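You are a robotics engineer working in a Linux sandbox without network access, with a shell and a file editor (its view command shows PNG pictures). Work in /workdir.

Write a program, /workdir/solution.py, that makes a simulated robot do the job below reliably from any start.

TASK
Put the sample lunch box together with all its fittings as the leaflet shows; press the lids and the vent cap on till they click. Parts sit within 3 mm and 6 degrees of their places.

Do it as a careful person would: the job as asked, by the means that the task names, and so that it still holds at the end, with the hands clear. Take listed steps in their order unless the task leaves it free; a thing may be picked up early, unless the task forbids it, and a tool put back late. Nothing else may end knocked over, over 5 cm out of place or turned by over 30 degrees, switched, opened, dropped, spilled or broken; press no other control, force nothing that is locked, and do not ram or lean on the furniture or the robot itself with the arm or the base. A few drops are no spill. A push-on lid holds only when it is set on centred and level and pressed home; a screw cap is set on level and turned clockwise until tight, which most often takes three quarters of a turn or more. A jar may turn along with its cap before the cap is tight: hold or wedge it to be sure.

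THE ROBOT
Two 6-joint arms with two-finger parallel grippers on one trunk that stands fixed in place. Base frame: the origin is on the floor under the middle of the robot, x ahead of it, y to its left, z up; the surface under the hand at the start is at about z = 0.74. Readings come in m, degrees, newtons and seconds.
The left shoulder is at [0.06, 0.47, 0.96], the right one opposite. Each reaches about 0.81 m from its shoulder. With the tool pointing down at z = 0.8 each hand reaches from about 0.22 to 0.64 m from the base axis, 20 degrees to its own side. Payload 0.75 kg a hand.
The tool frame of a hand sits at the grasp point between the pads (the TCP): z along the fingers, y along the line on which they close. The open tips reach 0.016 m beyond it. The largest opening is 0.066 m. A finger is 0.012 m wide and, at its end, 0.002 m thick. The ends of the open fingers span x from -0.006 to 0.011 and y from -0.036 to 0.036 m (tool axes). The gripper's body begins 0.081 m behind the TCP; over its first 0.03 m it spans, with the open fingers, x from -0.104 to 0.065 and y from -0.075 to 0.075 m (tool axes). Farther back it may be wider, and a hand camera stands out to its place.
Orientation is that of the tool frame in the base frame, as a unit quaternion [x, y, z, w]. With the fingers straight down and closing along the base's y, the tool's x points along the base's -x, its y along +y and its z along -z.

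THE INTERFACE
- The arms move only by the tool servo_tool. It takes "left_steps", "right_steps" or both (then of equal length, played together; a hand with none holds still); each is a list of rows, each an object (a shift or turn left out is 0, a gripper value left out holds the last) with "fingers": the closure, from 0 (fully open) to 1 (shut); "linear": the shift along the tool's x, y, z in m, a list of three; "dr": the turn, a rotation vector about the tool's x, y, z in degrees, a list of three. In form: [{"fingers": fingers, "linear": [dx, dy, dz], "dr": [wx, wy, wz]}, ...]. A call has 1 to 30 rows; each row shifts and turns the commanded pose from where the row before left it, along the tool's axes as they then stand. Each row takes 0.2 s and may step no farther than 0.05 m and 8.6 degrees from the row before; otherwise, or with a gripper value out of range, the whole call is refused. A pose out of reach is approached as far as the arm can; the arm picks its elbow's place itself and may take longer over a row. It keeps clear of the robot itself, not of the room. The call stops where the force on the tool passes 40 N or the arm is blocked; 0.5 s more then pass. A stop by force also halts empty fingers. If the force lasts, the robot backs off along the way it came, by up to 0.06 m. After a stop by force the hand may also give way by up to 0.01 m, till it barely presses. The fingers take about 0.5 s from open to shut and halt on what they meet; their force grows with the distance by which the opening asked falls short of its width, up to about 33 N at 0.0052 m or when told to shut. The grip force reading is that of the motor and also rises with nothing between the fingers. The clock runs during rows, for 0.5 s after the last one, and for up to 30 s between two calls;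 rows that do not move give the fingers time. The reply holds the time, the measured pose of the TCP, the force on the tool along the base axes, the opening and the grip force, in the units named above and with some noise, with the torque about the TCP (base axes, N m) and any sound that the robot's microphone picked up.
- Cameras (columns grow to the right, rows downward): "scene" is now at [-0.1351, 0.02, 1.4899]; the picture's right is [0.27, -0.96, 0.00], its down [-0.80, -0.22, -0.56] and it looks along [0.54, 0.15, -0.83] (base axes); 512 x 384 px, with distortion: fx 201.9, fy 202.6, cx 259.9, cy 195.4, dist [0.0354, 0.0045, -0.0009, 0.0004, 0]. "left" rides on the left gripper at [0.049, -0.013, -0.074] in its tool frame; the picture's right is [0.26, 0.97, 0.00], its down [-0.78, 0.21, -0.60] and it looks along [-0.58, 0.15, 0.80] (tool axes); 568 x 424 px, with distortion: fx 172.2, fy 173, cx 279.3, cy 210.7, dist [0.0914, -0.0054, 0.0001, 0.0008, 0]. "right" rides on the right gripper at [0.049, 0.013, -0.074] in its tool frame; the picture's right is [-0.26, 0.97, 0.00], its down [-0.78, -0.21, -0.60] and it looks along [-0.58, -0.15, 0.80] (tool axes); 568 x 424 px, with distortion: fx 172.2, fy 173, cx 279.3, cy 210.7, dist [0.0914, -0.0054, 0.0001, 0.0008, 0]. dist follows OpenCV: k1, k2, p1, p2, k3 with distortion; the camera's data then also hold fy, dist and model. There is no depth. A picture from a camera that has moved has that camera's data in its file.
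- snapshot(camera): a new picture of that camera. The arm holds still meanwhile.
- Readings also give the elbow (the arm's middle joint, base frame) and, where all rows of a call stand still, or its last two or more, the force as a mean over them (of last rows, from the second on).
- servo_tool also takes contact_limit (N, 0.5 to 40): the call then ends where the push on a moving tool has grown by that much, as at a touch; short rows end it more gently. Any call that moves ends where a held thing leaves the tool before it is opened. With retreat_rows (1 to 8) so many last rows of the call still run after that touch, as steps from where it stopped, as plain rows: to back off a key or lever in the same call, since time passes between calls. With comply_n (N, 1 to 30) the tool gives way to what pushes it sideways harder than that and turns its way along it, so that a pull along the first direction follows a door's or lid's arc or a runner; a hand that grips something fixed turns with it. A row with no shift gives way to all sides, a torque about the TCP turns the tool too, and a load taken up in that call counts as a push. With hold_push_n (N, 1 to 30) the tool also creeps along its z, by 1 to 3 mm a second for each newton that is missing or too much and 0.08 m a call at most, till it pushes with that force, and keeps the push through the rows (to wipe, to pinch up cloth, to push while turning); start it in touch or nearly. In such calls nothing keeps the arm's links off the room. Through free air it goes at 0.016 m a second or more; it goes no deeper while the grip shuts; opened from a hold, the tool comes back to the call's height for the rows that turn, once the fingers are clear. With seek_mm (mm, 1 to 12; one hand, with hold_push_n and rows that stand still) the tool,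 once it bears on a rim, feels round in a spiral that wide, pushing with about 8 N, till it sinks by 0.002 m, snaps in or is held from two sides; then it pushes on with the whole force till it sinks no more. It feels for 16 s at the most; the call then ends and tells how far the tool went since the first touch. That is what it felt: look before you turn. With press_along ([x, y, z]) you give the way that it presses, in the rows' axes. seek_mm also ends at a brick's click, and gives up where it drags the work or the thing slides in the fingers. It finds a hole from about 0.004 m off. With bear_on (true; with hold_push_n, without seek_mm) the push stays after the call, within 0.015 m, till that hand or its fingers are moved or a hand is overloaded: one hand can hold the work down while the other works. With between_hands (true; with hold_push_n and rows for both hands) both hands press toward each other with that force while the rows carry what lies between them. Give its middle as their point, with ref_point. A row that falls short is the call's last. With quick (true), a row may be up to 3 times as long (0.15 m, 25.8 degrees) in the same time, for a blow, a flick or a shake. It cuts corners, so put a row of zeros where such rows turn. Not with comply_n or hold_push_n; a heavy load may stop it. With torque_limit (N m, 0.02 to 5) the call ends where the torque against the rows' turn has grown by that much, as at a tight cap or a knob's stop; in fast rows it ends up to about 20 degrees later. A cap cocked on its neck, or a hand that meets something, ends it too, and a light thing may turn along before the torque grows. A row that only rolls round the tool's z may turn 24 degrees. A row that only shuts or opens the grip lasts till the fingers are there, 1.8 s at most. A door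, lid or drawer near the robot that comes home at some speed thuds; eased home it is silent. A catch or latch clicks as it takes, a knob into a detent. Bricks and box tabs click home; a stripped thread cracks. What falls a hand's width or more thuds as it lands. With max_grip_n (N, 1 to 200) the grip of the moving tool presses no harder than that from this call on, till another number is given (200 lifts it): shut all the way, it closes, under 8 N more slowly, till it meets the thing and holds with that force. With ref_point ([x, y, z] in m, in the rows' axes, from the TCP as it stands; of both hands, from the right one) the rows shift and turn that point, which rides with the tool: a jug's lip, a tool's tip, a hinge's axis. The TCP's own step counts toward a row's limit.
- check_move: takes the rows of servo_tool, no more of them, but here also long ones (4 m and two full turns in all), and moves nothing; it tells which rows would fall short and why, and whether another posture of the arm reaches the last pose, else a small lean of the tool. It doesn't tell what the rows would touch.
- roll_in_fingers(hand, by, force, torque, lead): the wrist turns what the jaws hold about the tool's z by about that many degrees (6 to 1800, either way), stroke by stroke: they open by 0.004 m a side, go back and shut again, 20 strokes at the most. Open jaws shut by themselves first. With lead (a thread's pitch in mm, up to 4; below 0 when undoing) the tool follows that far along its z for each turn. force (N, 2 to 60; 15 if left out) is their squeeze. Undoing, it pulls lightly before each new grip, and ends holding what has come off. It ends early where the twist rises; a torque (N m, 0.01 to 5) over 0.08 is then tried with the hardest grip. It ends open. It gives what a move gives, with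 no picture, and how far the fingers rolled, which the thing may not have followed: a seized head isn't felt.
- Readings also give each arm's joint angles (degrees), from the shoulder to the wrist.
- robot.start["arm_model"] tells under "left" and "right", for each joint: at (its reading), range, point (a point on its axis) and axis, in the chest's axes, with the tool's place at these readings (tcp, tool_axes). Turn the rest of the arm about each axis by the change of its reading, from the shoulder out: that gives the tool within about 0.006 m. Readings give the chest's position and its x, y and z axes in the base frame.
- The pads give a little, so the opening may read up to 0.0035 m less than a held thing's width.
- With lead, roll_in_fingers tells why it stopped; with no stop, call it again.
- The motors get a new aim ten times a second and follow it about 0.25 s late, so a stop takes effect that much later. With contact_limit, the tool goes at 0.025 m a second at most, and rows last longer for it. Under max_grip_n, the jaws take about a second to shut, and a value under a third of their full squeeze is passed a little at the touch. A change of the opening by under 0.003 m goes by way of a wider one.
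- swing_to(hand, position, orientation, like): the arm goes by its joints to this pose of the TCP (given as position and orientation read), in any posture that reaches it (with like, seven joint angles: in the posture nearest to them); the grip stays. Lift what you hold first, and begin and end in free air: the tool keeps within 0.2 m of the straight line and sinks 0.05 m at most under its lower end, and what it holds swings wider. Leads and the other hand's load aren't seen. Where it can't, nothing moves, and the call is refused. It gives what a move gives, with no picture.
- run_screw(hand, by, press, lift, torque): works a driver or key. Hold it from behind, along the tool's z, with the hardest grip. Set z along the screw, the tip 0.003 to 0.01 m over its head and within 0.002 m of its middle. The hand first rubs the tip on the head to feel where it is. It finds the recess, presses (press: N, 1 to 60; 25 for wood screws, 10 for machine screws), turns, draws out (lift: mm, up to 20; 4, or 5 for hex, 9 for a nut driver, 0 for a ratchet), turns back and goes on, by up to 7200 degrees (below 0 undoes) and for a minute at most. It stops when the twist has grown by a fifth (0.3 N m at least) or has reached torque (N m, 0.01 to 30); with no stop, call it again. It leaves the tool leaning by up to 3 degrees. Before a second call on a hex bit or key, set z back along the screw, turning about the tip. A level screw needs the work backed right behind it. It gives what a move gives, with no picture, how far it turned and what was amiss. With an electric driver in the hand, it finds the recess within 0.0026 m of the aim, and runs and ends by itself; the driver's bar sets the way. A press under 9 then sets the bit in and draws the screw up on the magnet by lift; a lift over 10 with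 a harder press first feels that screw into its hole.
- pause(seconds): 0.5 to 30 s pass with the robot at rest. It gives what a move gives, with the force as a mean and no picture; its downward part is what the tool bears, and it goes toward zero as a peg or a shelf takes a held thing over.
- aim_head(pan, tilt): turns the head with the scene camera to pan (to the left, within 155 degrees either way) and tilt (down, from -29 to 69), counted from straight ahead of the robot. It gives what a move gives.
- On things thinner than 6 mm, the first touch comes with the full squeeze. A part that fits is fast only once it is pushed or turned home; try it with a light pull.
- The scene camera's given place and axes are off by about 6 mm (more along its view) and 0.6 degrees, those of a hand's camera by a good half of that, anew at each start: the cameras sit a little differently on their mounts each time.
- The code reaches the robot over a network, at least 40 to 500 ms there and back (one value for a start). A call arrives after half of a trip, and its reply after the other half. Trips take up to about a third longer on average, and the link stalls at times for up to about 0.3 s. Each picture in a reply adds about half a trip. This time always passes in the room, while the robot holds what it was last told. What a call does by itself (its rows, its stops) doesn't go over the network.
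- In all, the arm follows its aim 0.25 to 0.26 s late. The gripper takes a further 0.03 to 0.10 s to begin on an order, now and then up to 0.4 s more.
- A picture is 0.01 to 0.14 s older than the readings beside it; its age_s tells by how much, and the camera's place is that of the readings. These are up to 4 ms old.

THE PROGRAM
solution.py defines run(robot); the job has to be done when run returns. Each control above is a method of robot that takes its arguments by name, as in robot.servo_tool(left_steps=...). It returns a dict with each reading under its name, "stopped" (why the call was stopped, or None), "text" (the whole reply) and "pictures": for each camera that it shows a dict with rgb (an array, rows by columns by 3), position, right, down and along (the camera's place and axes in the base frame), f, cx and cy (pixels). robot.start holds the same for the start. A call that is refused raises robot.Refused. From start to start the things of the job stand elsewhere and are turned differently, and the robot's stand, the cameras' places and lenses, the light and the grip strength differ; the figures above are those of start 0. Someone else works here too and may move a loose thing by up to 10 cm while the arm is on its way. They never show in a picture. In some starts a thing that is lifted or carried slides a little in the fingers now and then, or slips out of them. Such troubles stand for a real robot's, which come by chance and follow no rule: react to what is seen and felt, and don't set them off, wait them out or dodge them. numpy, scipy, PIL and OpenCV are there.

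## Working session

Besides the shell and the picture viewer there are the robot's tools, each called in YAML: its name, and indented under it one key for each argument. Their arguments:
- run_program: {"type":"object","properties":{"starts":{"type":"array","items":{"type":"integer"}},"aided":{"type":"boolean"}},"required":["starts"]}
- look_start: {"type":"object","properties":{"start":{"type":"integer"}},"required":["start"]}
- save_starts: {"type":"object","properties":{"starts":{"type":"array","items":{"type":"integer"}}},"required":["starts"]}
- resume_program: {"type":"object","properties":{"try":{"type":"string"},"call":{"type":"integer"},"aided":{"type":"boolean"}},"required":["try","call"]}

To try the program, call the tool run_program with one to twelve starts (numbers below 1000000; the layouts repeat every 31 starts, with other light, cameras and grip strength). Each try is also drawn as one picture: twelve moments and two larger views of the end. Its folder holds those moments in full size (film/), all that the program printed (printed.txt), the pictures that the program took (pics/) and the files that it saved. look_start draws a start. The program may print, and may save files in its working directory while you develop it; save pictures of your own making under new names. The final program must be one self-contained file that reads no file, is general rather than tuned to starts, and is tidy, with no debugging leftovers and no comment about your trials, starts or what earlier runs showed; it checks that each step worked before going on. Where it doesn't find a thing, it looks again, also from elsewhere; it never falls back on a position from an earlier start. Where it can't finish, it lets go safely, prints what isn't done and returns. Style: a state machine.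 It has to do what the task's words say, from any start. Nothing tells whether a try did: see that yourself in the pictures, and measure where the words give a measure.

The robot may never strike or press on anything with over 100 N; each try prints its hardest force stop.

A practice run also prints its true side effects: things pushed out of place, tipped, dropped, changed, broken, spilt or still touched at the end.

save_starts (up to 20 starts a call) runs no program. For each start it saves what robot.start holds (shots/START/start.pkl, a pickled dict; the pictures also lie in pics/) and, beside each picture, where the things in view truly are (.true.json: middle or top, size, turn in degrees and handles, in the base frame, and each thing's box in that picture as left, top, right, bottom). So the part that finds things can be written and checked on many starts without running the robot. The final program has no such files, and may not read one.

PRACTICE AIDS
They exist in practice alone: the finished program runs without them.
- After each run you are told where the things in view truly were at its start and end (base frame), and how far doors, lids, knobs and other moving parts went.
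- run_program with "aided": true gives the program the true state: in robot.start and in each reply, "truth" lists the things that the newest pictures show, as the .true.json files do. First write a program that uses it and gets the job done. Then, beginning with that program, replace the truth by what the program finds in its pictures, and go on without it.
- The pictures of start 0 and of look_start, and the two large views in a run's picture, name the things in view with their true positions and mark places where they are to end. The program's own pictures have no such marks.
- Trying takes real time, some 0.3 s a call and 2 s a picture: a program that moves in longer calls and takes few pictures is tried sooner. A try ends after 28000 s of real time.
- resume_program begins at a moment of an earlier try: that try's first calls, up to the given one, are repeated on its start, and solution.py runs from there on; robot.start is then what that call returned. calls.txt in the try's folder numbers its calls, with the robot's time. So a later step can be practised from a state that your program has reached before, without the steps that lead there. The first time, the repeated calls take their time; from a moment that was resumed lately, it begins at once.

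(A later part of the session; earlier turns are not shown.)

run_program:
  starts: [203,204,205,206,207,208,209,210,211,212,213,214]

```text
start 203: the program ran to its end; ended at 993 s after 531 calls; force stops 0; side effects: none; picture: runs/045_start203/film.png
truly, at the start (base frame, m): sample lunch box middle [0.413, 0.103, 0.771], turned -88.0 degrees; grooved divider middle [0.226, 0.086, 0.744], turned -96.0 degrees; short divider middle [0.374, 0.292, 0.762], turned -90.0 degrees; orange sauce pot middle [0.301, 0.048, 0.754], turned -4.0 degrees; purple sauce pot middle [0.304, -0.073, 0.754], turned -57.0 degrees; cutlery rest middle [0.53, 0.323, 0.744], turned -95.0 degrees; thick spoon middle [0.294, 0.158, 0.746], turned -107.0 degrees; thick fork middle [0.559, -0.123, 0.746], turned -5.0 degrees; orange pot lid middle [0.597, -0.062, 0.746], turned 40.0 degrees; purple pot lid middle [0.384, -0.082, 0.746], turned -160.0 degrees; lunch box lid middle [0.57, 0.116, 0.757], turned -89.0 degrees; vent cap middle [0.504, -0.037, 0.748], turned -24.0 degrees; divider holder middle [0.396, 0.292, 0.748], turned -90.0 degrees; two numeral middle [0.335, -0.217, 0.78], turned -90.0 degrees; yuan sign middle [0.415, -0.217, 0.78], turned -90.0 degrees; seven numeral middle [0.335, -0.273, 0.78], turned -90.0 degrees
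truly, at the end (base frame, m): sample lunch box middle [0.411, 0.102, 0.771], turned -88.0 degrees; grooved divider middle [0.412, 0.097, 0.761], turned 2.0 degrees; orange sauce pot middle [0.384, 0.051, 0.758], turned 28.0 degrees; cutlery rest middle [0.411, 0.103, 0.783], turned 92.0 degrees; thick spoon middle [0.397, 0.102, 0.789], turned -88.0 degrees; thick fork middle [0.425, 0.104, 0.789], turned -88.0 degrees; orange pot lid middle [0.384, 0.051, 0.77], turned -127.0 degrees; purple pot lid middle [0.443, 0.052, 0.77], turned -128.0 degrees; lunch box lid middle [0.411, 0.102, 0.813], turned -88.0 degrees; vent cap middle [0.411, 0.102, 0.83], turned 48.0 degrees; numeral rail middle [0.3, -0.46, 0.758], turned -90.0 degrees; price stand base middle [0.425, -0.46, 0.751], turned -90.0 degrees; seven numeral middle [0.335, -0.273, 0.78], turned -90.0 degrees; yellow pane middle [0.482, 0.655, 0.811], turned -90.0 degrees; nine numeral middle [0.415, -0.273, 0.78], turned -90.0 degrees; divider holder middle [0.394, 0.292, 0.748], turned -91.0 degrees
The lunch box is put together.

start 204: the program ran to its end; ended at 1142 s after 642 calls; force stops 0; side effects: none; picture: runs/045_start204/film.png
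truly, at the start (base frame, m): sample lunch box middle [0.53, 0.16, 0.771], turned -90.0 degrees; grooved divider middle [0.563, 0.454, 0.744], turned 35.0 degrees; short divider middle [0.361, 0.365, 0.762], turned -85.0 degrees; orange sauce pot middle [0.54, -0.074, 0.754], turned 46.0 degrees; purple sauce pot middle [0.452, -0.085, 0.754], turned -133.0 degrees; cutlery rest middle [0.569, 0.357, 0.744], turned -180.0 degrees; thick spoon middle [0.355, 0.175, 0.746], turned -98.0 degrees; thick fork middle [0.43, 0.176, 0.746], turned -90.0 degrees; orange pot lid middle [0.492, 0.017, 0.746], turned 64.0 degrees; purple pot lid middle [0.618, -0.06, 0.746], turned -66.0 degrees; lunch box lid middle [0.682, 0.205, 0.757], turned -91.0 degrees; vent cap middle [0.417, 0.025, 0.748], turned -2.0 degrees; divider holder middle [0.383, 0.367, 0.748], turned -85.0 degrees; two numeral middle [0.435, -0.167, 0.78], turned -90.0 degrees; seven numeral middle [0.435, -0.223, 0.78], turned -90.0 degrees; yuan sign middle [0.515, -0.167, 0.78], turned -90.0 degrees
truly, at the end (base frame, m): sample lunch box middle [0.527, 0.163, 0.771], turned -90.0 degrees; grooved divider middle [0.527, 0.157, 0.761], turned 0.0 degrees; short divider middle [0.527, 0.206, 0.761], turned -91.0 degrees; cutlery rest middle [0.527, 0.218, 0.799], turned -90.0 degrees; thick spoon middle [0.355, 0.175, 0.746], turned -98.0 degrees; thick fork middle [0.43, 0.176, 0.746], turned -90.0 degrees; orange pot lid middle [0.498, 0.112, 0.77], turned 136.0 degrees; purple pot lid middle [0.555, 0.112, 0.77], turned -35.0 degrees; lunch box lid middle [0.682, 0.205, 0.757], turned -91.0 degrees; vent cap middle [0.417, 0.025, 0.748], turned -2.0 degrees; numeral rail middle [0.4, -0.41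, 0.758], turned -90.0 degrees; divider holder middle [0.383, 0.367, 0.748], turned -85.0 degrees; price stand base middle [0.525, -0.41, 0.751], turned -90.0 degrees; seven numeral middle [0.435, -0.223, 0.78], turned -90.0 degrees; nine numeral middle [0.515, -0.223, 0.78], turned -90.0 degrees; two numeral middle [0.435, -0.167, 0.78], turned -90.0 degrees
Setback: the box is not where it was.
Setback: the cutlery rest doesn't sit well.
Setback: the cutlery rest doesn't sit well.
Setback: the cutlery rest doesn't sit well.
Setback: the cutlery rest doesn't sit well.
Setback: the cutlery rest doesn't sit well.
Setback: the cutlery rest doesn't sit well.
Setback: the cutlery rest doesn't sit well.
Setback: the cutlery rest doesn't sit well.
Setback: the cutlery rest doesn't sit well.
Setback: the cutlery rest doesn't sit well.
Not fitted: cutlery rest, spoon, fork, box lid, vent cap, as the cutlery rest doesn't sit well.

start 205: the program ran to its end; ended at 918 s after 460 calls; force stops 0; side effects: none; picture: runs/045_start205/film.png
truly, at the start (base frame, m): sample lunch box middle [0.48, 0.16, 0.771], turned -90.0 degrees; grooved divider middle [0.393, 0.354, 0.762], turned 103.0 degrees; short divider middle [0.353, 0.345, 0.762], turned -77.0 degrees; orange sauce pot middle [0.456, 0.029, 0.754], turned 157.0 degrees; purple sauce pot middle [0.37, -0.042, 0.754], turned -15.0 degrees; cutlery rest middle [0.504, 0.38, 0.744], turned -109.0 degrees; thick spoon middle [0.334, 0.18, 0.746], turned -91.0 degrees; thick fork middle [0.387, 0.181, 0.746], turned -93.0 degrees; orange pot lid middle [0.62, -0.112, 0.746], turned -57.0 degrees; purple pot lid middle [0.544, -0.011, 0.746], turned -174.0 degrees; lunch box lid middle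 [0.62, 0.16, 0.757], turned -90.0 degrees; vent cap middle [0.32, 0.076, 0.748], turned -137.0 degrees; divider holder middle [0.374, 0.349, 0.748], turned -77.0 degrees; two numeral middle [0.385, -0.167, 0.78], turned -90.0 degrees; yuan sign middle [0.465, -0.167, 0.78], turned -90.0 degrees; seven numeral middle [0.385, -0.223, 0.78], turned -90.0 degrees
truly, at the end (base frame, m): sample lunch box middle [0.483, 0.154, 0.771], turned -88.0 degrees; grooved divider middle [0.483, 0.149, 0.761], turned 2.0 degrees; cutlery rest middle [0.483, 0.154, 0.783], turned 92.0 degrees; thick spoon middle [0.47, 0.154, 0.789], turned -88.0 degrees; thick fork middle [0.497, 0.156, 0.789], turned -88.0 degrees; orange pot lid middle [0.454, 0.102, 0.77], turned 135.0 degrees; purple pot lid middle [0.513, 0.104, 0.77], turned -164.0 degrees; lunch box lid middle [0.483, 0.154, 0.813], turned -88.0 degrees; vent cap middle [0.483, 0.154, 0.83], turned 153.0 degrees; numeral rail middle [0.35, -0.41, 0.758], turned -90.0 degrees; divider holder middle [0.373, 0.35, 0.748], turned -77.0 degrees; price stand base middle [0.475, -0.41, 0.751], turned -90.0 degrees; seven numeral middle [0.385, -0.223, 0.78], turned -90.0 degrees; nine numeral middle [0.465, -0.223, 0.78], turned -90.0 degrees; yellow pane middle [0.531, 0.705, 0.811], turned -90.0 degrees; two numeral middle [0.385, -0.167, 0.78], turned -90.0 degrees
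The lunch box is put together.

start 206: the program ran to its end; ended at 1021 s after 486 calls; force stops 0; side effects: none; picture: runs/045_start206/film.png
truly, at the start (base frame, m): sample lunch box middle [0.468, 0.041, 0.771], turned -87.0 degrees; grooved divider middle [0.449, 0.29, 0.744], turned 116.0 degrees; short divider middle [0.314, 0.263, 0.762], turned -87.0 degrees; orange sauce pot middle [0.671, -0.188, 0.754], turned 66.0 degrees; purple sauce pot middle [0.421, -0.19, 0.754], turned 48.0 degrees; cutlery rest middle [0.596, 0.284, 0.744], turned -37.0 degrees; thick spoon middle [0.301, 0.019, 0.746], turned -114.0 degrees; thick fork middle [0.373, 0.06, 0.746], turned -90.0 degrees; orange pot lid middle [0.456, -0.11, 0.746], turned 57.0 degrees; purple pot lid middle [0.31, -0.199, 0.746], turned 23.0 degrees; lunch box lid middle [0.631, 0.082, 0.757], turned -95.0 degrees; vent cap middle [0.621, -0.129, 0.748], turned -31.0 degrees; divider holder middle [0.335, 0.264, 0.748], turned -87.0 degrees; two numeral middle [0.385, -0.267, 0.78], turned -90.0 degrees; seven numeral middle [0.385, -0.323, 0.78], turned -90.0 degrees; yuan sign middle [0.465, -0.267, 0.78], turned -90.0 degrees
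truly, at the end (base frame, m): sample lunch box middle [0.468, 0.039, 0.771], turned -87.0 degrees; grooved divider middle [0.468, 0.034, 0.761], turned 3.0 degrees; orange sauce pot middle [0.442, -0.013, 0.758], turned 163.0 degrees; cutlery rest middle [0.468, 0.039, 0.783], turned -86.0 degrees; thick spoon middle [0.455, 0.038, 0.789], turned -87.0 degrees; thick fork middle [0.481, 0.04, 0.789], turned -87.0 degrees; orange pot lid middle [0.442, -0.013, 0.77], turned 12.0 degrees; purple pot lid middle [0.5, -0.01, 0.77], turned 160.0 degrees; lunch box lid middle [0.468, 0.039, 0.813], turned -87.0 degrees; vent cap middle [0.468, 0.039, 0.83], turned -17.0 degrees; numeral rail middle [0.35, -0.51, 0.758], turned -90.0 degrees; seven numeral middle [0.385, -0.323, 0.78], turned -90.0 degrees; price stand base middle [0.475, -0.51, 0.751], turned -90.0 degrees; nine numeral middle [0.465, -0.323, 0.78], turned -90.0 degrees; yellow pane middle [0.532, 0.605, 0.811], turned -90.0 degrees; two numeral middle [0.385, -0.267, 0.78], turned -90.0 degrees
Setback: the box lid is not in the fingers.
Setback: the left arm was halted (stopped in row 1 (left hand): the held thing left the tool; the commanded pose is now the measured one).
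The lunch box is put together.

start 207: the program ran to its end; ended at 898 s after 496 calls; force stops 0; side effects: none; picture: runs/045_start207/film.png
truly, at the start (base frame, m): sample lunch box middle [0.43, 0.06, 0.771], turned -90.0 degrees; grooved divider middle [0.236, 0.211, 0.744], turned -86.0 degrees; short divider middle [0.316, 0.256, 0.762], turned -83.0 degrees; orange sauce pot middle [0.503, -0.082, 0.754], turned -103.0 degrees; purple sauce pot middle [0.328, -0.075, 0.754], turned 163.0 degrees; cutlery rest middle [0.547, 0.274, 0.744], turned -152.0 degrees; thick spoon middle [0.252, 0.048, 0.746], turned -85.0 degrees; thick fork middle [0.321, 0.087, 0.746], turned -89.0 degrees; orange pot lid middle [0.469, -0.183, 0.746], turned -172.0 degrees; purple pot lid middle [0.612, -0.092, 0.746], turned 103.0 degrees; lunch box lid middle [0.587, 0.083, 0.757], turned -89.0 degrees; vent cap middle [0.596, -0.161, 0.748], turned 126.0 degrees; divider holder middle [0.338, 0.258, 0.748], turned -83.0 degrees; two numeral middle [0.335, -0.267, 0.78], turned -90.0 degrees; yuan sign middle [0.415, -0.267, 0.78], turned -90.0 degrees; seven numeral middle [0.335, -0.323, 0.78], turned -90.0 degrees
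truly, at the end (base frame, m): sample lunch box middle [0.426, 0.055, 0.771], turned -88.0 degrees; grooved divider middle [0.427, 0.05, 0.761], turned 2.0 degrees; orange sauce pot middle [0.399, 0.003, 0.758], turned -141.0 degrees; cutlery rest middle [0.427, 0.056, 0.783], turned 92.0 degrees; thick spoon middle [0.413, 0.055, 0.789], turned -88.0 degrees; thick fork middle [0.441, 0.055, 0.789], turned -88.0 degrees; orange pot lid middle [0.399, 0.003, 0.77], turned -170.0 degrees; purple pot lid middle [0.456, 0.005, 0.77], turned 64.0 degrees; lunch box lid middle [0.426, 0.055, 0.813], turned -88.0 degrees; vent cap middle [0.426, 0.055, 0.83], turned -164.0 degrees; numeral rail middle [0.3, -0.51, 0.758], turned -90.0 degrees; seven numeral middle [0.335, -0.323, 0.78], turned -90.0 degrees; price stand base middle [0.425, -0.51, 0.751], turned -90.0 degrees; nine numeral middle [0.415, -0.323, 0.78], turned -90.0 degrees; yellow pane middle [0.482, 0.605, 0.811], turned -90.0 degrees; two numeral middle [0.335, -0.267, 0.78], turned -90.0 degrees
The lunch box is put together.

start 208: the program ran to its end; ended at 957 s after 536 calls; force stops 0; side effects: none; picture: runs/045_start208/film.png
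truly, at the start (base frame, m): sample lunch box middle [0.47, 0.051, 0.771], turned -92.0 degrees; grooved divider middle [0.297, 0.266, 0.757], turned 103.0 degrees; short divider middle [0.338, 0.25, 0.762], turned -90.0 degrees; orange sauce pot middle [0.473, -0.105, 0.754], turned -13.0 degrees; purple sauce pot middle [0.368, -0.182, 0.754], turned 67.0 degrees; cutlery rest middle [0.524, 0.332, 0.744], turned -31.0 degrees; thick spoon middle [0.301, 0.025, 0.746], turned -96.0 degrees; thick fork middle [0.376, 0.07, 0.746], turned -90.0 degrees; orange pot lid middle [0.605, -0.139, 0.746], turned -94.0 degrees; purple pot lid middle [0.302, -0.158, 0.746], turned -5.0 degrees; lunch box lid middle [0.62, 0.06, 0.757], turned -90.0 degrees; vent cap middle [0.308, -0.098, 0.748], turned -65.0 degrees; two numeral middle [0.385, -0.267, 0.78], turned -90.0 degrees; divider holder middle [0.36, 0.25, 0.748], turned -90.0 degrees; seven numeral middle [0.385, -0.323, 0.78], turned -90.0 degrees; yuan sign middle [0.465, -0.267, 0.78], turned -90.0 degrees
truly, at the end (base frame, m): sample lunch box middle [0.487, 0.055, 0.771], turned -91.0 degrees; grooved divider middle [0.487, 0.05, 0.761], turned -1.0 degrees; orange sauce pot middle [0.458, 0.005, 0.758], turned -19.0 degrees; cutlery rest middle [0.486, 0.054, 0.783], turned -91.0 degrees; thick spoon middle [0.474, 0.055, 0.789], turned -90.0 degrees; thick fork middle [0.5, 0.054, 0.789], turned -91.0 degrees; orange pot lid middle [0.458, 0.005, 0.77], turned -123.0 degrees; purple pot lid middle [0.516, 0.004, 0.77], turned 36.0 degrees; lunch box lid middle [0.487, 0.055, 0.813], turned -91.0 degrees; vent cap middle [0.487, 0.055, 0.83], turned -71.0 degrees; numeral rail middle [0.35, -0.51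, 0.758], turned -90.0 degrees; seven numeral middle [0.385, -0.323, 0.78], turned -90.0 degrees; price stand base middle [0.475, -0.51, 0.751], turned -90.0 degrees; nine numeral middle [0.465, -0.323, 0.78], turned -90.0 degrees; yellow pane middle [0.532, 0.605, 0.811], turned -90.0 degrees; two numeral middle [0.385, -0.267, 0.78], turned -90.0 degrees
Setback: the fingers don't get down to the box lid.
The lunch box is put together.

start 209: the program ran to its end; ended at 862 s after 427 calls; force stops 0; side effects: none; picture: runs/045_start209/film.png
truly, at the start (base frame, m): sample lunch box middle [0.417, 0.014, 0.771], turned -88.0 degrees; grooved divider middle [0.388, 0.222, 0.762], turned 114.0 degrees; short divider middle [0.35, 0.205, 0.762], turned -66.0 degrees; orange sauce pot middle [0.311, -0.142, 0.754], turned 19.0 degrees; purple sauce pot middle [0.555, -0.23, 0.754], turned 73.0 degrees; cutlery rest middle [0.507, 0.218, 0.744], turned 87.0 degrees; thick spoon middle [0.267, -0.005, 0.746], turned 127.0 degrees; thick fork middle [0.481, -0.195, 0.746], turned -82.0 degrees; orange pot lid middle [0.378, -0.175, 0.746], turned -147.0 degrees; purple pot lid middle [0.59, -0.149, 0.746], turned 157.0 degrees; lunch box lid middle [0.573, -0.004, 0.757], turned -94.0 degrees; vent cap middle [0.236, -0.168, 0.748], turned -5.0 degrees; two numeral middle [0.335, -0.317, 0.78], turned -90.0 degrees; yuan sign middle [0.415, -0.317, 0.78], turned -90.0 degrees; divider holder middle [0.371, 0.214, 0.748], turned -66.0 degrees; four numeral middle [0.495, -0.317, 0.78], turned -90.0 degrees
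truly, at the end (base frame, m): sample lunch box middle [0.423, 0.008, 0.771], turned -88.0 degrees; grooved divider middle [0.423, 0.002, 0.761], turned 2.0 degrees; cutlery rest middle [0.423, 0.008, 0.783], turned 92.0 degrees; thick spoon middle [0.409, 0.008, 0.789], turned -88.0 degrees; thick fork middle [0.436, 0.008, 0.789], turned -88.0 degrees; orange pot lid middle [0.396, -0.044, 0.77], turned -154.0 degrees; purple pot lid middle [0.453, -0.043, 0.77], turned 120.0 degrees; lunch box lid middle [0.423, 0.008, 0.813], turned -88.0 degrees; vent cap middle [0.423, 0.008, 0.83], turned -72.0 degrees; seven numeral middle [0.335, -0.373, 0.78], turned -90.0 degrees; yellow pane middle [0.482, 0.555, 0.811], turned -90.0 degrees; nine numeral middle [0.415, -0.373, 0.78], turned -90.0 degrees; numeral rail middle [0.3, -0.56, 0.758], turned -90.0 degrees; two numeral middle [0.335, -0.317, 0.78], turned -90.0 degrees; yellow pane middle [0.523, 0.555, 0.811], turned -90.0 degrees; yuan sign middle [0.415, -0.317, 0.78], turned -90.0 degrees
Setback: the cutlery rest is not where it was.
The lunch box is put together.

start 210: the program ran to its end; ended at 1022 s after 397 calls; force stops 0; side effects: lunch long on the floor; picture: runs/045_start210/film.png
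truly, at the start (base frame, m): sample lunch box middle [0.51, 0.083, 0.771], turned -96.0 degrees; grooved divider middle [0.329, 0.264, 0.744], turned 91.0 degrees; short divider middle [0.393, 0.271, 0.762], turned -90.0 degrees; orange sauce pot middle [0.599, -0.145, 0.754], turned -119.0 degrees; purple sauce pot middle [0.508, -0.088, 0.754], turned -42.0 degrees; cutlery rest middle [0.637, 0.322, 0.744], turned 69.0 degrees; thick spoon middle [0.4, 0.109, 0.746], turned -89.0 degrees; thick fork middle [0.381, -0.176, 0.746], turned -93.0 degrees; orange pot lid middle [0.444, -0.173, 0.746], turned -105.0 degrees; purple pot lid middle [0.685, -0.155, 0.746], turned -147.0 degrees; lunch box lid middle [0.67, 0.06, 0.757], turned -90.0 degrees; vent cap middle [0.454, -0.058, 0.748], turned -8.0 degrees; divider holder middle [0.415, 0.271, 0.748], turned -90.0 degrees; two numeral middle [0.435, -0.267, 0.78], turned -90.0 degrees; seven numeral middle [0.435, -0.323, 0.78], turned -90.0 degrees; yuan sign middle [0.515, -0.267, 0.78], turned -90.0 degrees
truly, at the end (base frame, m): sample lunch box middle [0.51, 0.083, 0.771], turned -96.0 degrees; short divider middle [0.393, 0.271, 0.762], turned -90.0 degrees; orange sauce pot middle [0.599, -0.145, 0.754], turned -119.0 degrees; purple sauce pot middle [0.508, -0.088, 0.754], turned -42.0 degrees; cutlery rest middle [0.637, 0.322, 0.744], turned 69.0 degrees; thick spoon middle [0.4, 0.109, 0.746], turned -89.0 degrees; thick fork middle [0.381, -0.176, 0.746], turned -93.0 degrees; orange pot lid middle [0.444, -0.173, 0.746], turned -105.0 degrees; purple pot lid middle [0.685, -0.155, 0.746], turned -147.0 degrees; lunch box lid middle [0.67, 0.06, 0.757], turned -90.0 degrees; vent cap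 middle [0.454, -0.058, 0.748], turned -8.0 degrees; numeral rail middle [0.4, -0.51, 0.758], turned -90.0 degrees; seven numeral middle [0.435, -0.323, 0.78], turned -90.0 degrees; two numeral middle [0.435, -0.267, 0.78], turned -90.0 degrees; nine numeral middle [0.515, -0.323, 0.78], turned -90.0 degrees; price stand base middle [0.525, -0.51, 0.751], turned -90.0 degrees
The robot reports: heard: thud, thud.
Setback: the left arm was halted (stopped in row 7 (left hand): the held thing left the tool; the commanded pose is now the measured one).
Setback: the grooved divider is not to be found.
Setback: the grooved divider is not to be found.
Setback: the grooved divider is not to be found.
Setback: the grooved divider is not to be found.
Setback: the grooved divider is not to be found.
Setback: the grooved divider is not to be found.
Setback: the grooved divider is not to be found.
Setback: the grooved divider is not to be found.
Setback: the grooved divider is not to be found.
Not fitted: grooved divider, short divider, orange pot, purple pot, orange pot lid, purple pot lid, cutlery rest, spoon, fork, box lid, vent cap, as the grooved divider is not to be found.

start 211: the program ran to its end; ended at 1063 s after 554 calls; force stops 0; side effects: none; picture: runs/045_start211/film.png
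truly, at the start (base frame, m): sample lunch box middle [0.48, 0.01, 0.771], turned -90.0 degrees; grooved divider middle [0.366, 0.198, 0.762], turned 78.0 degrees; short divider middle [0.325, 0.207, 0.762], turned -102.0 degrees; orange sauce pot middle [0.315, -0.117, 0.754], turned -17.0 degrees; purple sauce pot middle [0.355, -0.223, 0.754], turned -31.0 degrees; cutlery rest middle [0.55, 0.268, 0.744], turned 43.0 degrees; thick spoon middle [0.313, 0.015, 0.746], turned -103.0 degrees; thick fork middle [0.377, 0.005, 0.746], turned -96.0 degrees; orange pot lid middle [0.504, -0.152, 0.746], turned -31.0 degrees; purple pot lid middle [0.601, -0.163, 0.746], turned 49.0 degrees; lunch box lid middle [0.62, 0.01, 0.757], turned -90.0 degrees; vent cap middle [0.413, -0.209, 0.748], turned -137.0 degrees; two numeral middle [0.385, -0.317, 0.78], turned -90.0 degrees; yuan sign middle [0.465, -0.317, 0.78], turned -90.0 degrees; seven numeral middle [0.385, -0.373, 0.78], turned -90.0 degrees; nine numeral middle [0.465, -0.373, 0.78], turned -90.0 degrees
truly, at the end (base frame, m): sample lunch box middle [0.491, 0.008, 0.771], turned -88.0 degrees; grooved divider middle [0.491, 0.003, 0.761], turned 2.0 degrees; orange sauce pot middle [0.464, -0.043, 0.758], turned 166.0 degrees; cutlery rest middle [0.492, 0.007, 0.783], turned -88.0 degrees; thick spoon middle [0.479, 0.007, 0.789], turned -88.0 degrees; thick fork middle [0.505, 0.008, 0.789], turned -89.0 degrees; orange pot lid middle [0.464, -0.043, 0.77], turned -39.0 degrees; purple pot lid middle [0.522, -0.042, 0.77], turned 4.0 degrees; lunch box lid middle [0.491, 0.008, 0.813], turned -88.0 degrees; vent cap middle [0.491, 0.008, 0.83], turned 116.0 degrees; seven numeral middle [0.385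, -0.373, 0.78], turned -90.0 degrees; numeral rail middle [0.35, -0.56, 0.758], turned -90.0 degrees; two numeral middle [0.385, -0.317, 0.78], turned -90.0 degrees; nine numeral middle [0.465, -0.373, 0.78], turned -90.0 degrees; yellow pane middle [0.531, 0.555, 0.811], turned -90.0 degrees; lantern roof middle [0.405, 0.61, 0.775], turned -90.0 degrees
Setback: the purple pot lid is not where it was.
The lunch box is put together.

start 212: the program ran to its end; ended at 879 s after 501 calls; force stops 0; side effects: none; picture: runs/045_start212/film.png
truly, at the start (base frame, m): sample lunch box middle [0.415, 0.01, 0.771], turned -91.0 degrees; grooved divider middle [0.424, 0.23, 0.757], turned 72.0 degrees; short divider middle [0.273, 0.214, 0.762], turned -98.0 degrees; orange sauce pot middle [0.347, -0.216, 0.754], turned -137.0 degrees; purple sauce pot middle [0.505, -0.202, 0.754], turned 18.0 degrees; cutlery rest middle [0.564, 0.245, 0.744], turned 33.0 degrees; thick spoon middle [0.523, 0.138, 0.746], turned -4.0 degrees; thick fork middle [0.303, 0.001, 0.746], turned -91.0 degrees; orange pot lid middle [0.383, -0.132, 0.746], turned 105.0 degrees; purple pot lid middle [0.504, -0.142, 0.746], turned 177.0 degrees; lunch box lid middle [0.57, 0.01, 0.757], turned -90.0 degrees; vent cap middle [0.288, -0.172, 0.748], turned -7.0 degrees; two numeral middle [0.335, -0.317, 0.78], turned -90.0 degrees; yuan sign middle [0.415, -0.317, 0.78], turned -90.0 degrees; seven numeral middle [0.335, -0.373, 0.78], turned -90.0 degrees; divider holder middle [0.294, 0.21, 0.748], turned -98.0 degrees
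truly, at the end (base frame, m): sample lunch box middle [0.413, 0.009, 0.771], turned -90.0 degrees; grooved divider middle [0.413, 0.003, 0.761], turned 0.0 degrees; orange sauce pot middle [0.384, -0.043, 0.758], turned -109.0 degrees; cutlery rest middle [0.413, 0.008, 0.783], turned -90.0 degrees; thick spoon middle [0.399, 0.008, 0.789], turned -90.0 degrees; thick fork middle [0.428, 0.007, 0.789], turned -90.0 degrees; orange pot lid middle [0.384, -0.043, 0.77], turned 34.0 degrees; purple pot lid middle [0.443, -0.042, 0.77], turned 147.0 degrees; lunch box lid middle [0.413, 0.009, 0.813], turned -90.0 degrees; vent cap middle [0.413, 0.009, 0.83], turned -87.0 degrees; seven numeral middle [0.335, -0.373, 0.78], turned -90.0 degrees; yellow pane middle [0.482, 0.555, 0.811], turned -90.0 degrees; nine numeral middle [0.415, -0.373, 0.78], turned -90.0 degrees; two numeral middle [0.335, -0.317, 0.78], turned -90.0 degrees; numeral rail middle [0.3, -0.56, 0.758], turned -90.0 degrees; yellow pane middle [0.523, 0.555, 0.811], turned -90.0 degrees
The lunch box is put together.

start 213: the program ran to its end; ended at 983 s after 589 calls; force stops 0; side effects: none; picture: runs/045_start213/film.png
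truly, at the start (base frame, m): sample lunch box middle [0.464, 0.05, 0.771], turned -90.0 degrees; grooved divider middle [0.482, 0.283, 0.744], turned -85.0 degrees; short divider middle [0.331, 0.267, 0.762], turned -96.0 degrees; orange sauce pot middle [0.28, -0.152, 0.754], turned -89.0 degrees; purple sauce pot middle [0.343, -0.08, 0.754], turned 166.0 degrees; cutlery rest middle [0.614, 0.299, 0.744], turned 128.0 degrees; thick spoon middle [0.309, 0.101, 0.746], turned -89.0 degrees; thick fork middle [0.366, 0.07, 0.746], turned -93.0 degrees; orange pot lid middle [0.429, -0.136, 0.746], turned -4.0 degrees; purple pot lid middle [0.531, -0.154, 0.746], turned 164.0 degrees; lunch box lid middle [0.621, 0.078, 0.757], turned -95.0 degrees; vent cap middle [0.521, -0.094, 0.748], turned 49.0 degrees; two numeral middle [0.385, -0.267, 0.78], turned -90.0 degrees; seven numeral middle [0.385, -0.323, 0.78], turned -90.0 degrees; yuan sign middle [0.465, -0.267, 0.78], turned -90.0 degrees; nine numeral middle [0.465, -0.323, 0.78], turned -90.0 degrees
truly, at the end (base frame, m): sample lunch box middle [0.462, 0.048, 0.771], turned -89.0 degrees; grooved divider middle [0.462, 0.042, 0.761], turned 1.0 degrees; orange sauce pot middle [0.434, -0.004, 0.758], turned -116.0 degrees; cutlery rest middle [0.463, 0.049, 0.783], turned 91.0 degrees; thick spoon middle [0.449, 0.047, 0.789], turned -89.0 degrees; thick fork middle [0.478, 0.048, 0.789], turned -90.0 degrees; orange pot lid middle [0.434, -0.004, 0.77], turned 58.0 degrees; purple pot lid middle [0.492, -0.002, 0.77], turned 163.0 degrees; lunch box lid middle [0.462, 0.048, 0.813], turned -89.0 degrees; vent cap middle [0.462, 0.048, 0.83], turned 60.0 degrees; numeral rail middle [0.35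, -0.51, 0.758], turned -90.0 degrees; seven numeral middle [0.385, -0.323, 0.78], turned -90.0 degrees; price stand base middle [0.475, -0.51, 0.751], turned -90.0 degrees; nine numeral middle [0.465, -0.323, 0.78], turned -90.0 degrees; yellow pane middle [0.531, 0.605, 0.811], turned -90.0 degrees; two numeral middle [0.385, -0.267, 0.78], turned -90.0 degrees
Setback: the purple pot is not where it was.
The lunch box is put together.

start 214: the program ran to its end; ended at 980 s after 569 calls; force stops 0; side effects: none; picture: runs/045_start214/film.png
truly, at the start (base frame, m): sample lunch box middle [0.48, 0.01, 0.771], turned -90.0 degrees; grooved divider middle [0.426, 0.286, 0.744], turned -37.0 degrees; short divider middle [0.321, 0.186, 0.762], turned -89.0 degrees; orange sauce pot middle [0.37, -0.186, 0.754], turned 0.0 degrees; purple sauce pot middle [0.493, -0.197, 0.754], turned 157.0 degrees; cutlery rest middle [0.608, 0.214, 0.744], turned 31.0 degrees; thick spoon middle [0.309, -0.014, 0.746], turned -89.0 degrees; thick fork middle [0.377, 0.026, 0.746], turned -80.0 degrees; orange pot lid middle [0.295, -0.155, 0.746], turned 130.0 degrees; purple pot lid middle [0.583, -0.177, 0.746], turned -29.0 degrees; lunch box lid middle [0.62, 0.01, 0.757], turned -90.0 degrees; vent cap middle [0.469, -0.138, 0.748], turned 172.0 degrees; two numeral middle [0.385, -0.317, 0.78], turned -90.0 degrees; yuan sign middle [0.465, -0.317, 0.78], turned -90.0 degrees; seven numeral middle [0.385, -0.373, 0.78], turned -90.0 degrees; divider holder middle [0.343, 0.187, 0.748], turned -89.0 degrees
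truly, at the end (base frame, m): sample lunch box middle [0.483, 0.01, 0.771], turned -89.0 degrees; grooved divider middle [0.483, 0.004, 0.761], turned 1.0 degrees; orange sauce pot middle [0.455, -0.042, 0.758], turned 172.0 degrees; cutlery rest middle [0.483, 0.01, 0.783], turned -89.0 degrees; thick spoon middle [0.47, 0.01, 0.789], turned -88.0 degrees; thick fork middle [0.497, 0.01, 0.789], turned -89.0 degrees; orange pot lid middle [0.455, -0.042, 0.77], turned 170.0 degrees; purple pot lid middle [0.513, -0.041, 0.77], turned -88.0 degrees; lunch box lid middle [0.483, 0.01, 0.813], turned -89.0 degrees; vent cap middle [0.483, 0.01, 0.83], turned -110.0 degrees; seven numeral middle [0.385, -0.373, 0.78], turned -90.0 degrees; numeral rail middle [0.35, -0.56, 0.758], turned -90.0 degrees; nine numeral middle [0.465, -0.373, 0.78], turned -90.0 degrees; two numeral middle [0.385, -0.317, 0.78], turned -90.0 degrees; yellow pane middle [0.531, 0.555, 0.811], turned -90.0 degrees; lantern roof middle [0.405, 0.61, 0.775], turned -90.0 degrees
Setback: the orange pot is not where it was.
Setback: the orange pot lid doesn't go into its place.
The lunch box is put together.
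```

```bash
cd /workdir && cat > pm.py <<'E'
# pm.py run cols scale names...
import cv2,numpy as np,sys,glob
r,c,s=sys.argv[1],int(sys.argv[2]),float(sys.argv[3]); ims=[]
for n in sys.argv[4:]:
    f=glob.glob(f'runs/{r}/pics/{int(n):03d}_*.png')[0]; im=cv2.resize(cv2.imread(f)[::-1,::-1].copy(),None,fx=s,fy=s,interpolation=cv2.INTER_AREA)
    cv2.putText(im,f.split('/')[-1][:-4],(5,20),0,0.6,(0,255,255),2); ims.append(im)
while len(ims)%c: ims.append(ims[0]*0)
cv2.imwrite('v/a.png',np.vstack([np.hstack(ims[i:i+c]) for i in range(0,len(ims),c)]))
E
ls runs/045_start204/pics | grep png | awk -F_ '$1>=340' | sed 's/.png//; s/_left/L/; s/_right/R/' | tr '\n' ' '; echo; ls runs/045_start210/pics | grep png | awk -F_ '$1>=40 && $1<130' | sed 's/.png//; s/_left/L/; s/_right/R/' | tr '\n' ' '; echo; sed -n '/^def cutlery_rest/,/^def cutlery(/p' src/c_parts.py; python3 pm.py 045_start204 4 0.65 $(ls runs/045_start204/pics | grep png | cut -d_ -f1 | tail -8)
```

```text
341L 345L 349L 359L 364R 366R 372R 375R 385L 387L 393L 396L 399L 409L 412L 414L 420L 423L 426L 438L 441L 443L 449L 452L 455L 467L 470L 472L 478L 481L 484L 495L 498L 500L 506L 509L 512L 516L 528L 531L 533L 539L 542L 545L 556L 559L 562L 568L 571L 574L 584L 587L 589L 595L 599L 602L 610L 613L 615L 621L 624L 627L 635L 639L 641L 647L 650L 653L 663L 666L 668L 674L 677L 681L 690L 
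041L 045L 049L 053L 057L 065R 069R 073R 077R 080R 084R 090L 094L 098L 100L 112L 116L 123R 126R 129R 
def cutlery_rest(box):
    def solids(top):
        return [block((-90.6, 90.6), (-28, 28), (1, 3)),
                *(block(xs, (-28, 28), (3, top)) for xs in ((-90.6, -73), (73, 90.6))),
                *(block((-73, 73), ys, (3, top)) for ys in ((-28, -25.9), (-1.2, 1.2), (25.9, 28)))]

    grasps = [grasp for x in range(-75, 76, 25) for grasp in pinches((x, 0, 1.5), Y, -Z, 56, cost=abs(x) / 8)]
    return Thing("cutlery rest", Shape("white", solids(9)), TWOFOLD, grasps=grasps, touches=[(-82, 0, 9), (82, 0, 9)],
                 base=box, seat=shift(z=39), lead=23, bulk=Shape("white", solids(11)))


def cutlery(name, colour, head, rest, y):
```

View /workdir/v/a.png

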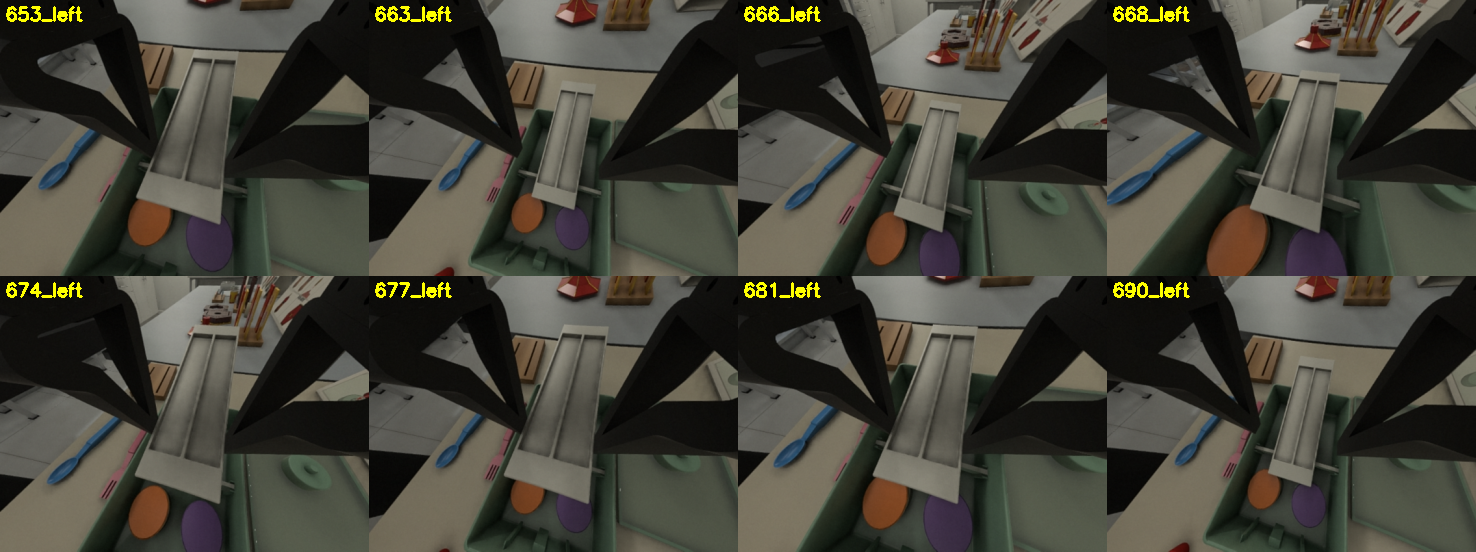

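```bash
cd /workdir && python3 pm.py 045_start204 4 0.6 385 387 393 409 && mv v/a.png v/b.png && python3 pm.py 045_start210 4 0.6 98 100 112 116 && python3 -c "
import cv2,numpy as np
cv2.imwrite('v/a.png',np.vstack([cv2.imread('v/b.png'),cv2.imread('v/a.png')]))"; sed -n 92,108p runs/045_start210/calls.txt | tr '\n' ';'; ls runs/045_start210/film; sed -n '/^def meeting/,$p' src/i_planning.py; sed -n '/^def grooved_divider/,/^def short_divider/p' src/c_parts.py
```

```text
92 231.1 s servo_tool;93 231.9 s servo_tool;94 232.1 s snapshot;95 254.0 s servo_tool;96 254.8 s servo_tool;97 255.7 s swing_to;98 258.6 s servo_tool;99 259.4 s servo_tool;100 259.5 s snapshot;101 261.9 s servo_tool;102 262.7 s servo_tool;103 262.8 s snapshot;104 265.8 s servo_tool;105 266.6 s servo_tool;106 266.8 s snapshot;107 268.7 s servo_tool;108 269.5 s servo_tool;00_0s.png
01_29s.png
02_67s.png
03_91s.png
04_116s.png
05_206s.png
06_283s.png
07_411s.png
08_531s.png
09_677s.png
10_848s.png
11_1022s.png
def meeting(giver, taker, room, stations, costs):
    """A pose in the air for the giver's load, and the best of the taker's poses that are given in its frame."""
    held, hand = inverse(giver.load.local), hand_points(30)
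    giving = cKDTree(carry(held, hand_points(giver.opening + 16)))
    swept = np.r_[hand, carry(BACK_OFF, hand)]
    gaps = np.array([giving.query(carry(pose, swept))[0].min() for pose in stations])
    costs = costs + np.where(gaps > 14, np.maximum(45 - gaps, 0), np.inf)
    chosen = np.argsort(costs)[:min(140, np.isfinite(costs).sum())]
    places = np.concatenate([shift(*spot) @ ATTITUDES for spot in itertools.product((320, 380), (-50, 50), (900, 960))])

    def effort(arm, tools):
        outside = -tools[..., 1, 2] * arm.outward
        twisted = np.maximum(abs(arm.angles_for(tools)[..., 3]) - 45, 0)
        crossing = np.where(outside > -0.1, 30 * np.maximum(0.4 - outside, 0), np.inf)
        return strain(arm, tools, tools @ BACK_OFF) + twisted / 4 + crossing

    giver_costs = effort(giver, places @ held)
    some = np.argsort(giver_costs)[:2500]
    places = places[some]
    totals = giver_costs[some, None] + effort(taker, places[:, None] @ stations[chosen]) + costs[chosen]
    for flat in np.argsort(totals, axis=None)[:min(500, np.isfinite(totals).sum())]:
        place, index = places[flat // len(chosen)], chosen[flat % len(chosen)]
        tools = [shift(z=-20) @ place @ pose @ back for pose in (held, stations[index]) for back in (SAME, BACK_OFF)]
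        if room.clearance(tools, hand).min() == Room.MARGINS[-1]:
            return place, index
    raise Trouble(f"the hands can't meet at the {giver.load.name}")
def grooved_divider(box):
    shape = Shape("white", [block((-59.4, 59.4), (-2, 2), (0, 35))]
                  + [block((side * 2.6, side * 4.8), (2, 7), (12, 34)) for side in (-1, 1)], grazing=0)
    grasps = []
    for x in (-40, -28, -17, 17, 28, 40):
        grasps += pinches((x, 0, 24), Y, -Z, 4, cost=abs(x) / 8)
        grasps += pinches((x, -1.7, 17.5), Z, -Y, 35) + pinches((x, 4.5, 17.5), Z, Y, 35)
    return Thing("grooved divider", shape, tips=SIDEWAYS, grasps=grasps,
                 touches=[(x, y, 17.5) for x in (-45, 45) for y in (-2, 2)], base=box,
                 seat=shift(8, 0, 4) @ spin(Z, 90), lead=35, entries=(spin(Z, 21), spin(Z, -21)), plate=True)


def short_divider(box):
```

View /workdir/v/a.png

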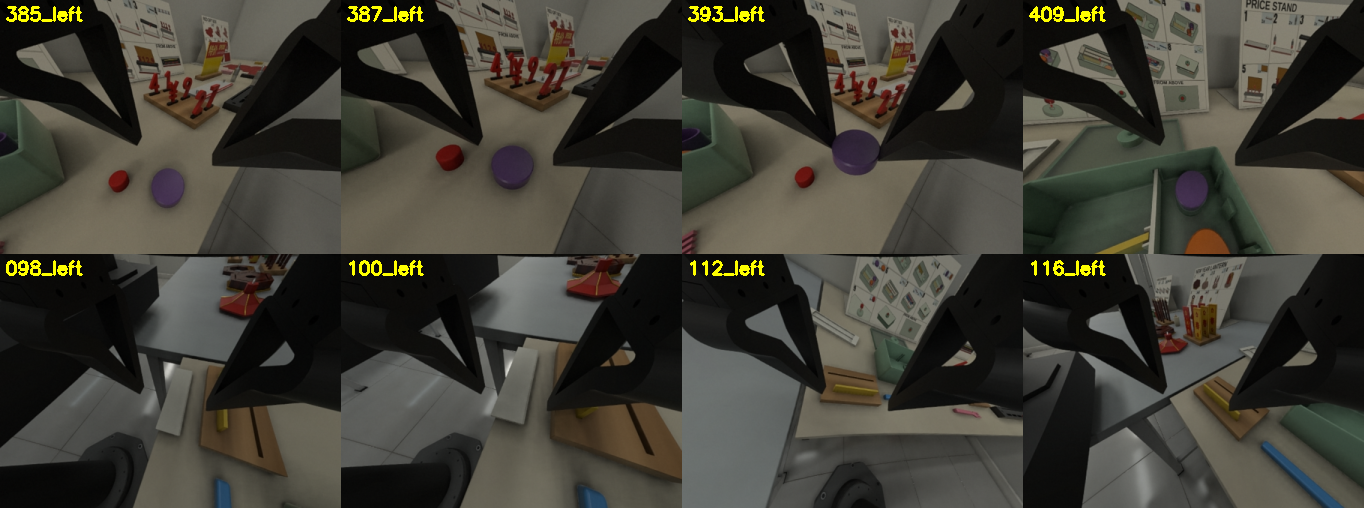

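```bash
cd /workdir && python3 pm.py 045_start204 4 0.6 412 414 420 423 426 438 441 449; sed -n '/^class Room/,/^def viewpoint/p' src/g_room.py
```

```text
class Room:
    """How high things stand on the table, with several margins around them."""

    CORNER, SIZE = np.array([100, -520]), np.array([720, 1100])
    MARGINS = (1, 2, 4, 7)

    def __init__(self, placed, snags=()):
        self.snags = snags
        heights = np.zeros(self.SIZE, np.uint8)
        solids = [carry(pose, solid.corners) for shape, pose in placed for solid in shape.solids]
        for corners in sorted(solids, key=lambda corners: corners[:, 2].max()):
            rim = cv2.convexHull((8 * (corners[:, :2] - self.CORNER)[:, ::-1]).astype(np.int32))
            cv2.fillConvexPoly(heights, rim, int(np.clip(corners[:, 2].max() - TABLE + 0.5, 0, 255)), shift=3)
        self.maps = np.stack([cv2.dilate(heights, cv2.getStructuringElement(cv2.MORPH_ELLIPSE, (2 * margin + 1,) * 2))
                              for margin in self.MARGINS], -1)

    def heights(self, points):
        cells = np.clip(points[..., :2] - self.CORNER + 0.5, 0, self.SIZE - 1).astype(int)
        return self.maps[cells[..., 0], cells[..., 1]]

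    def clearance(self, poses, points):
        """For each pose, the widest margin that its points keep sideways, or 0."""
        poses = np.asarray(poses, np.float32)
        points = points.astype(np.float32) @ poses[:, :3, :3].transpose(0, 2, 1) + poses[:, None, :3, 3]
        levels = points[..., 2:] - TABLE
        free = ((self.heights(points) <= np.maximum(levels, 0)) & (levels > -3)).all(1)
        return np.r_[0, self.MARGINS][free.sum(1)]

    def snagging(self, poses):
        """For each pose, how often a hand has failed on its way to one like it."""
        return sum((norm(change[..., :3, 3], axis=-1) < 15) & (norm(change[..., :3, :3], axis=(-2, -1)) < 0.7)
                   for change in (poses - snag for snag in self.snags))


DOWN = spin(Y, 180)
BEARINGS = np.array([spin(Z, toward) @ spin(Y, -tilt) @ spin(Z, roll) @ DOWN for tilt in range(0, 61, 12)
                     for toward in range(-120, 121, 20 if tilt else 360) for roll in range(0, 360, 20)])


def viewpoint(arm, room, target, distance, wish):
```

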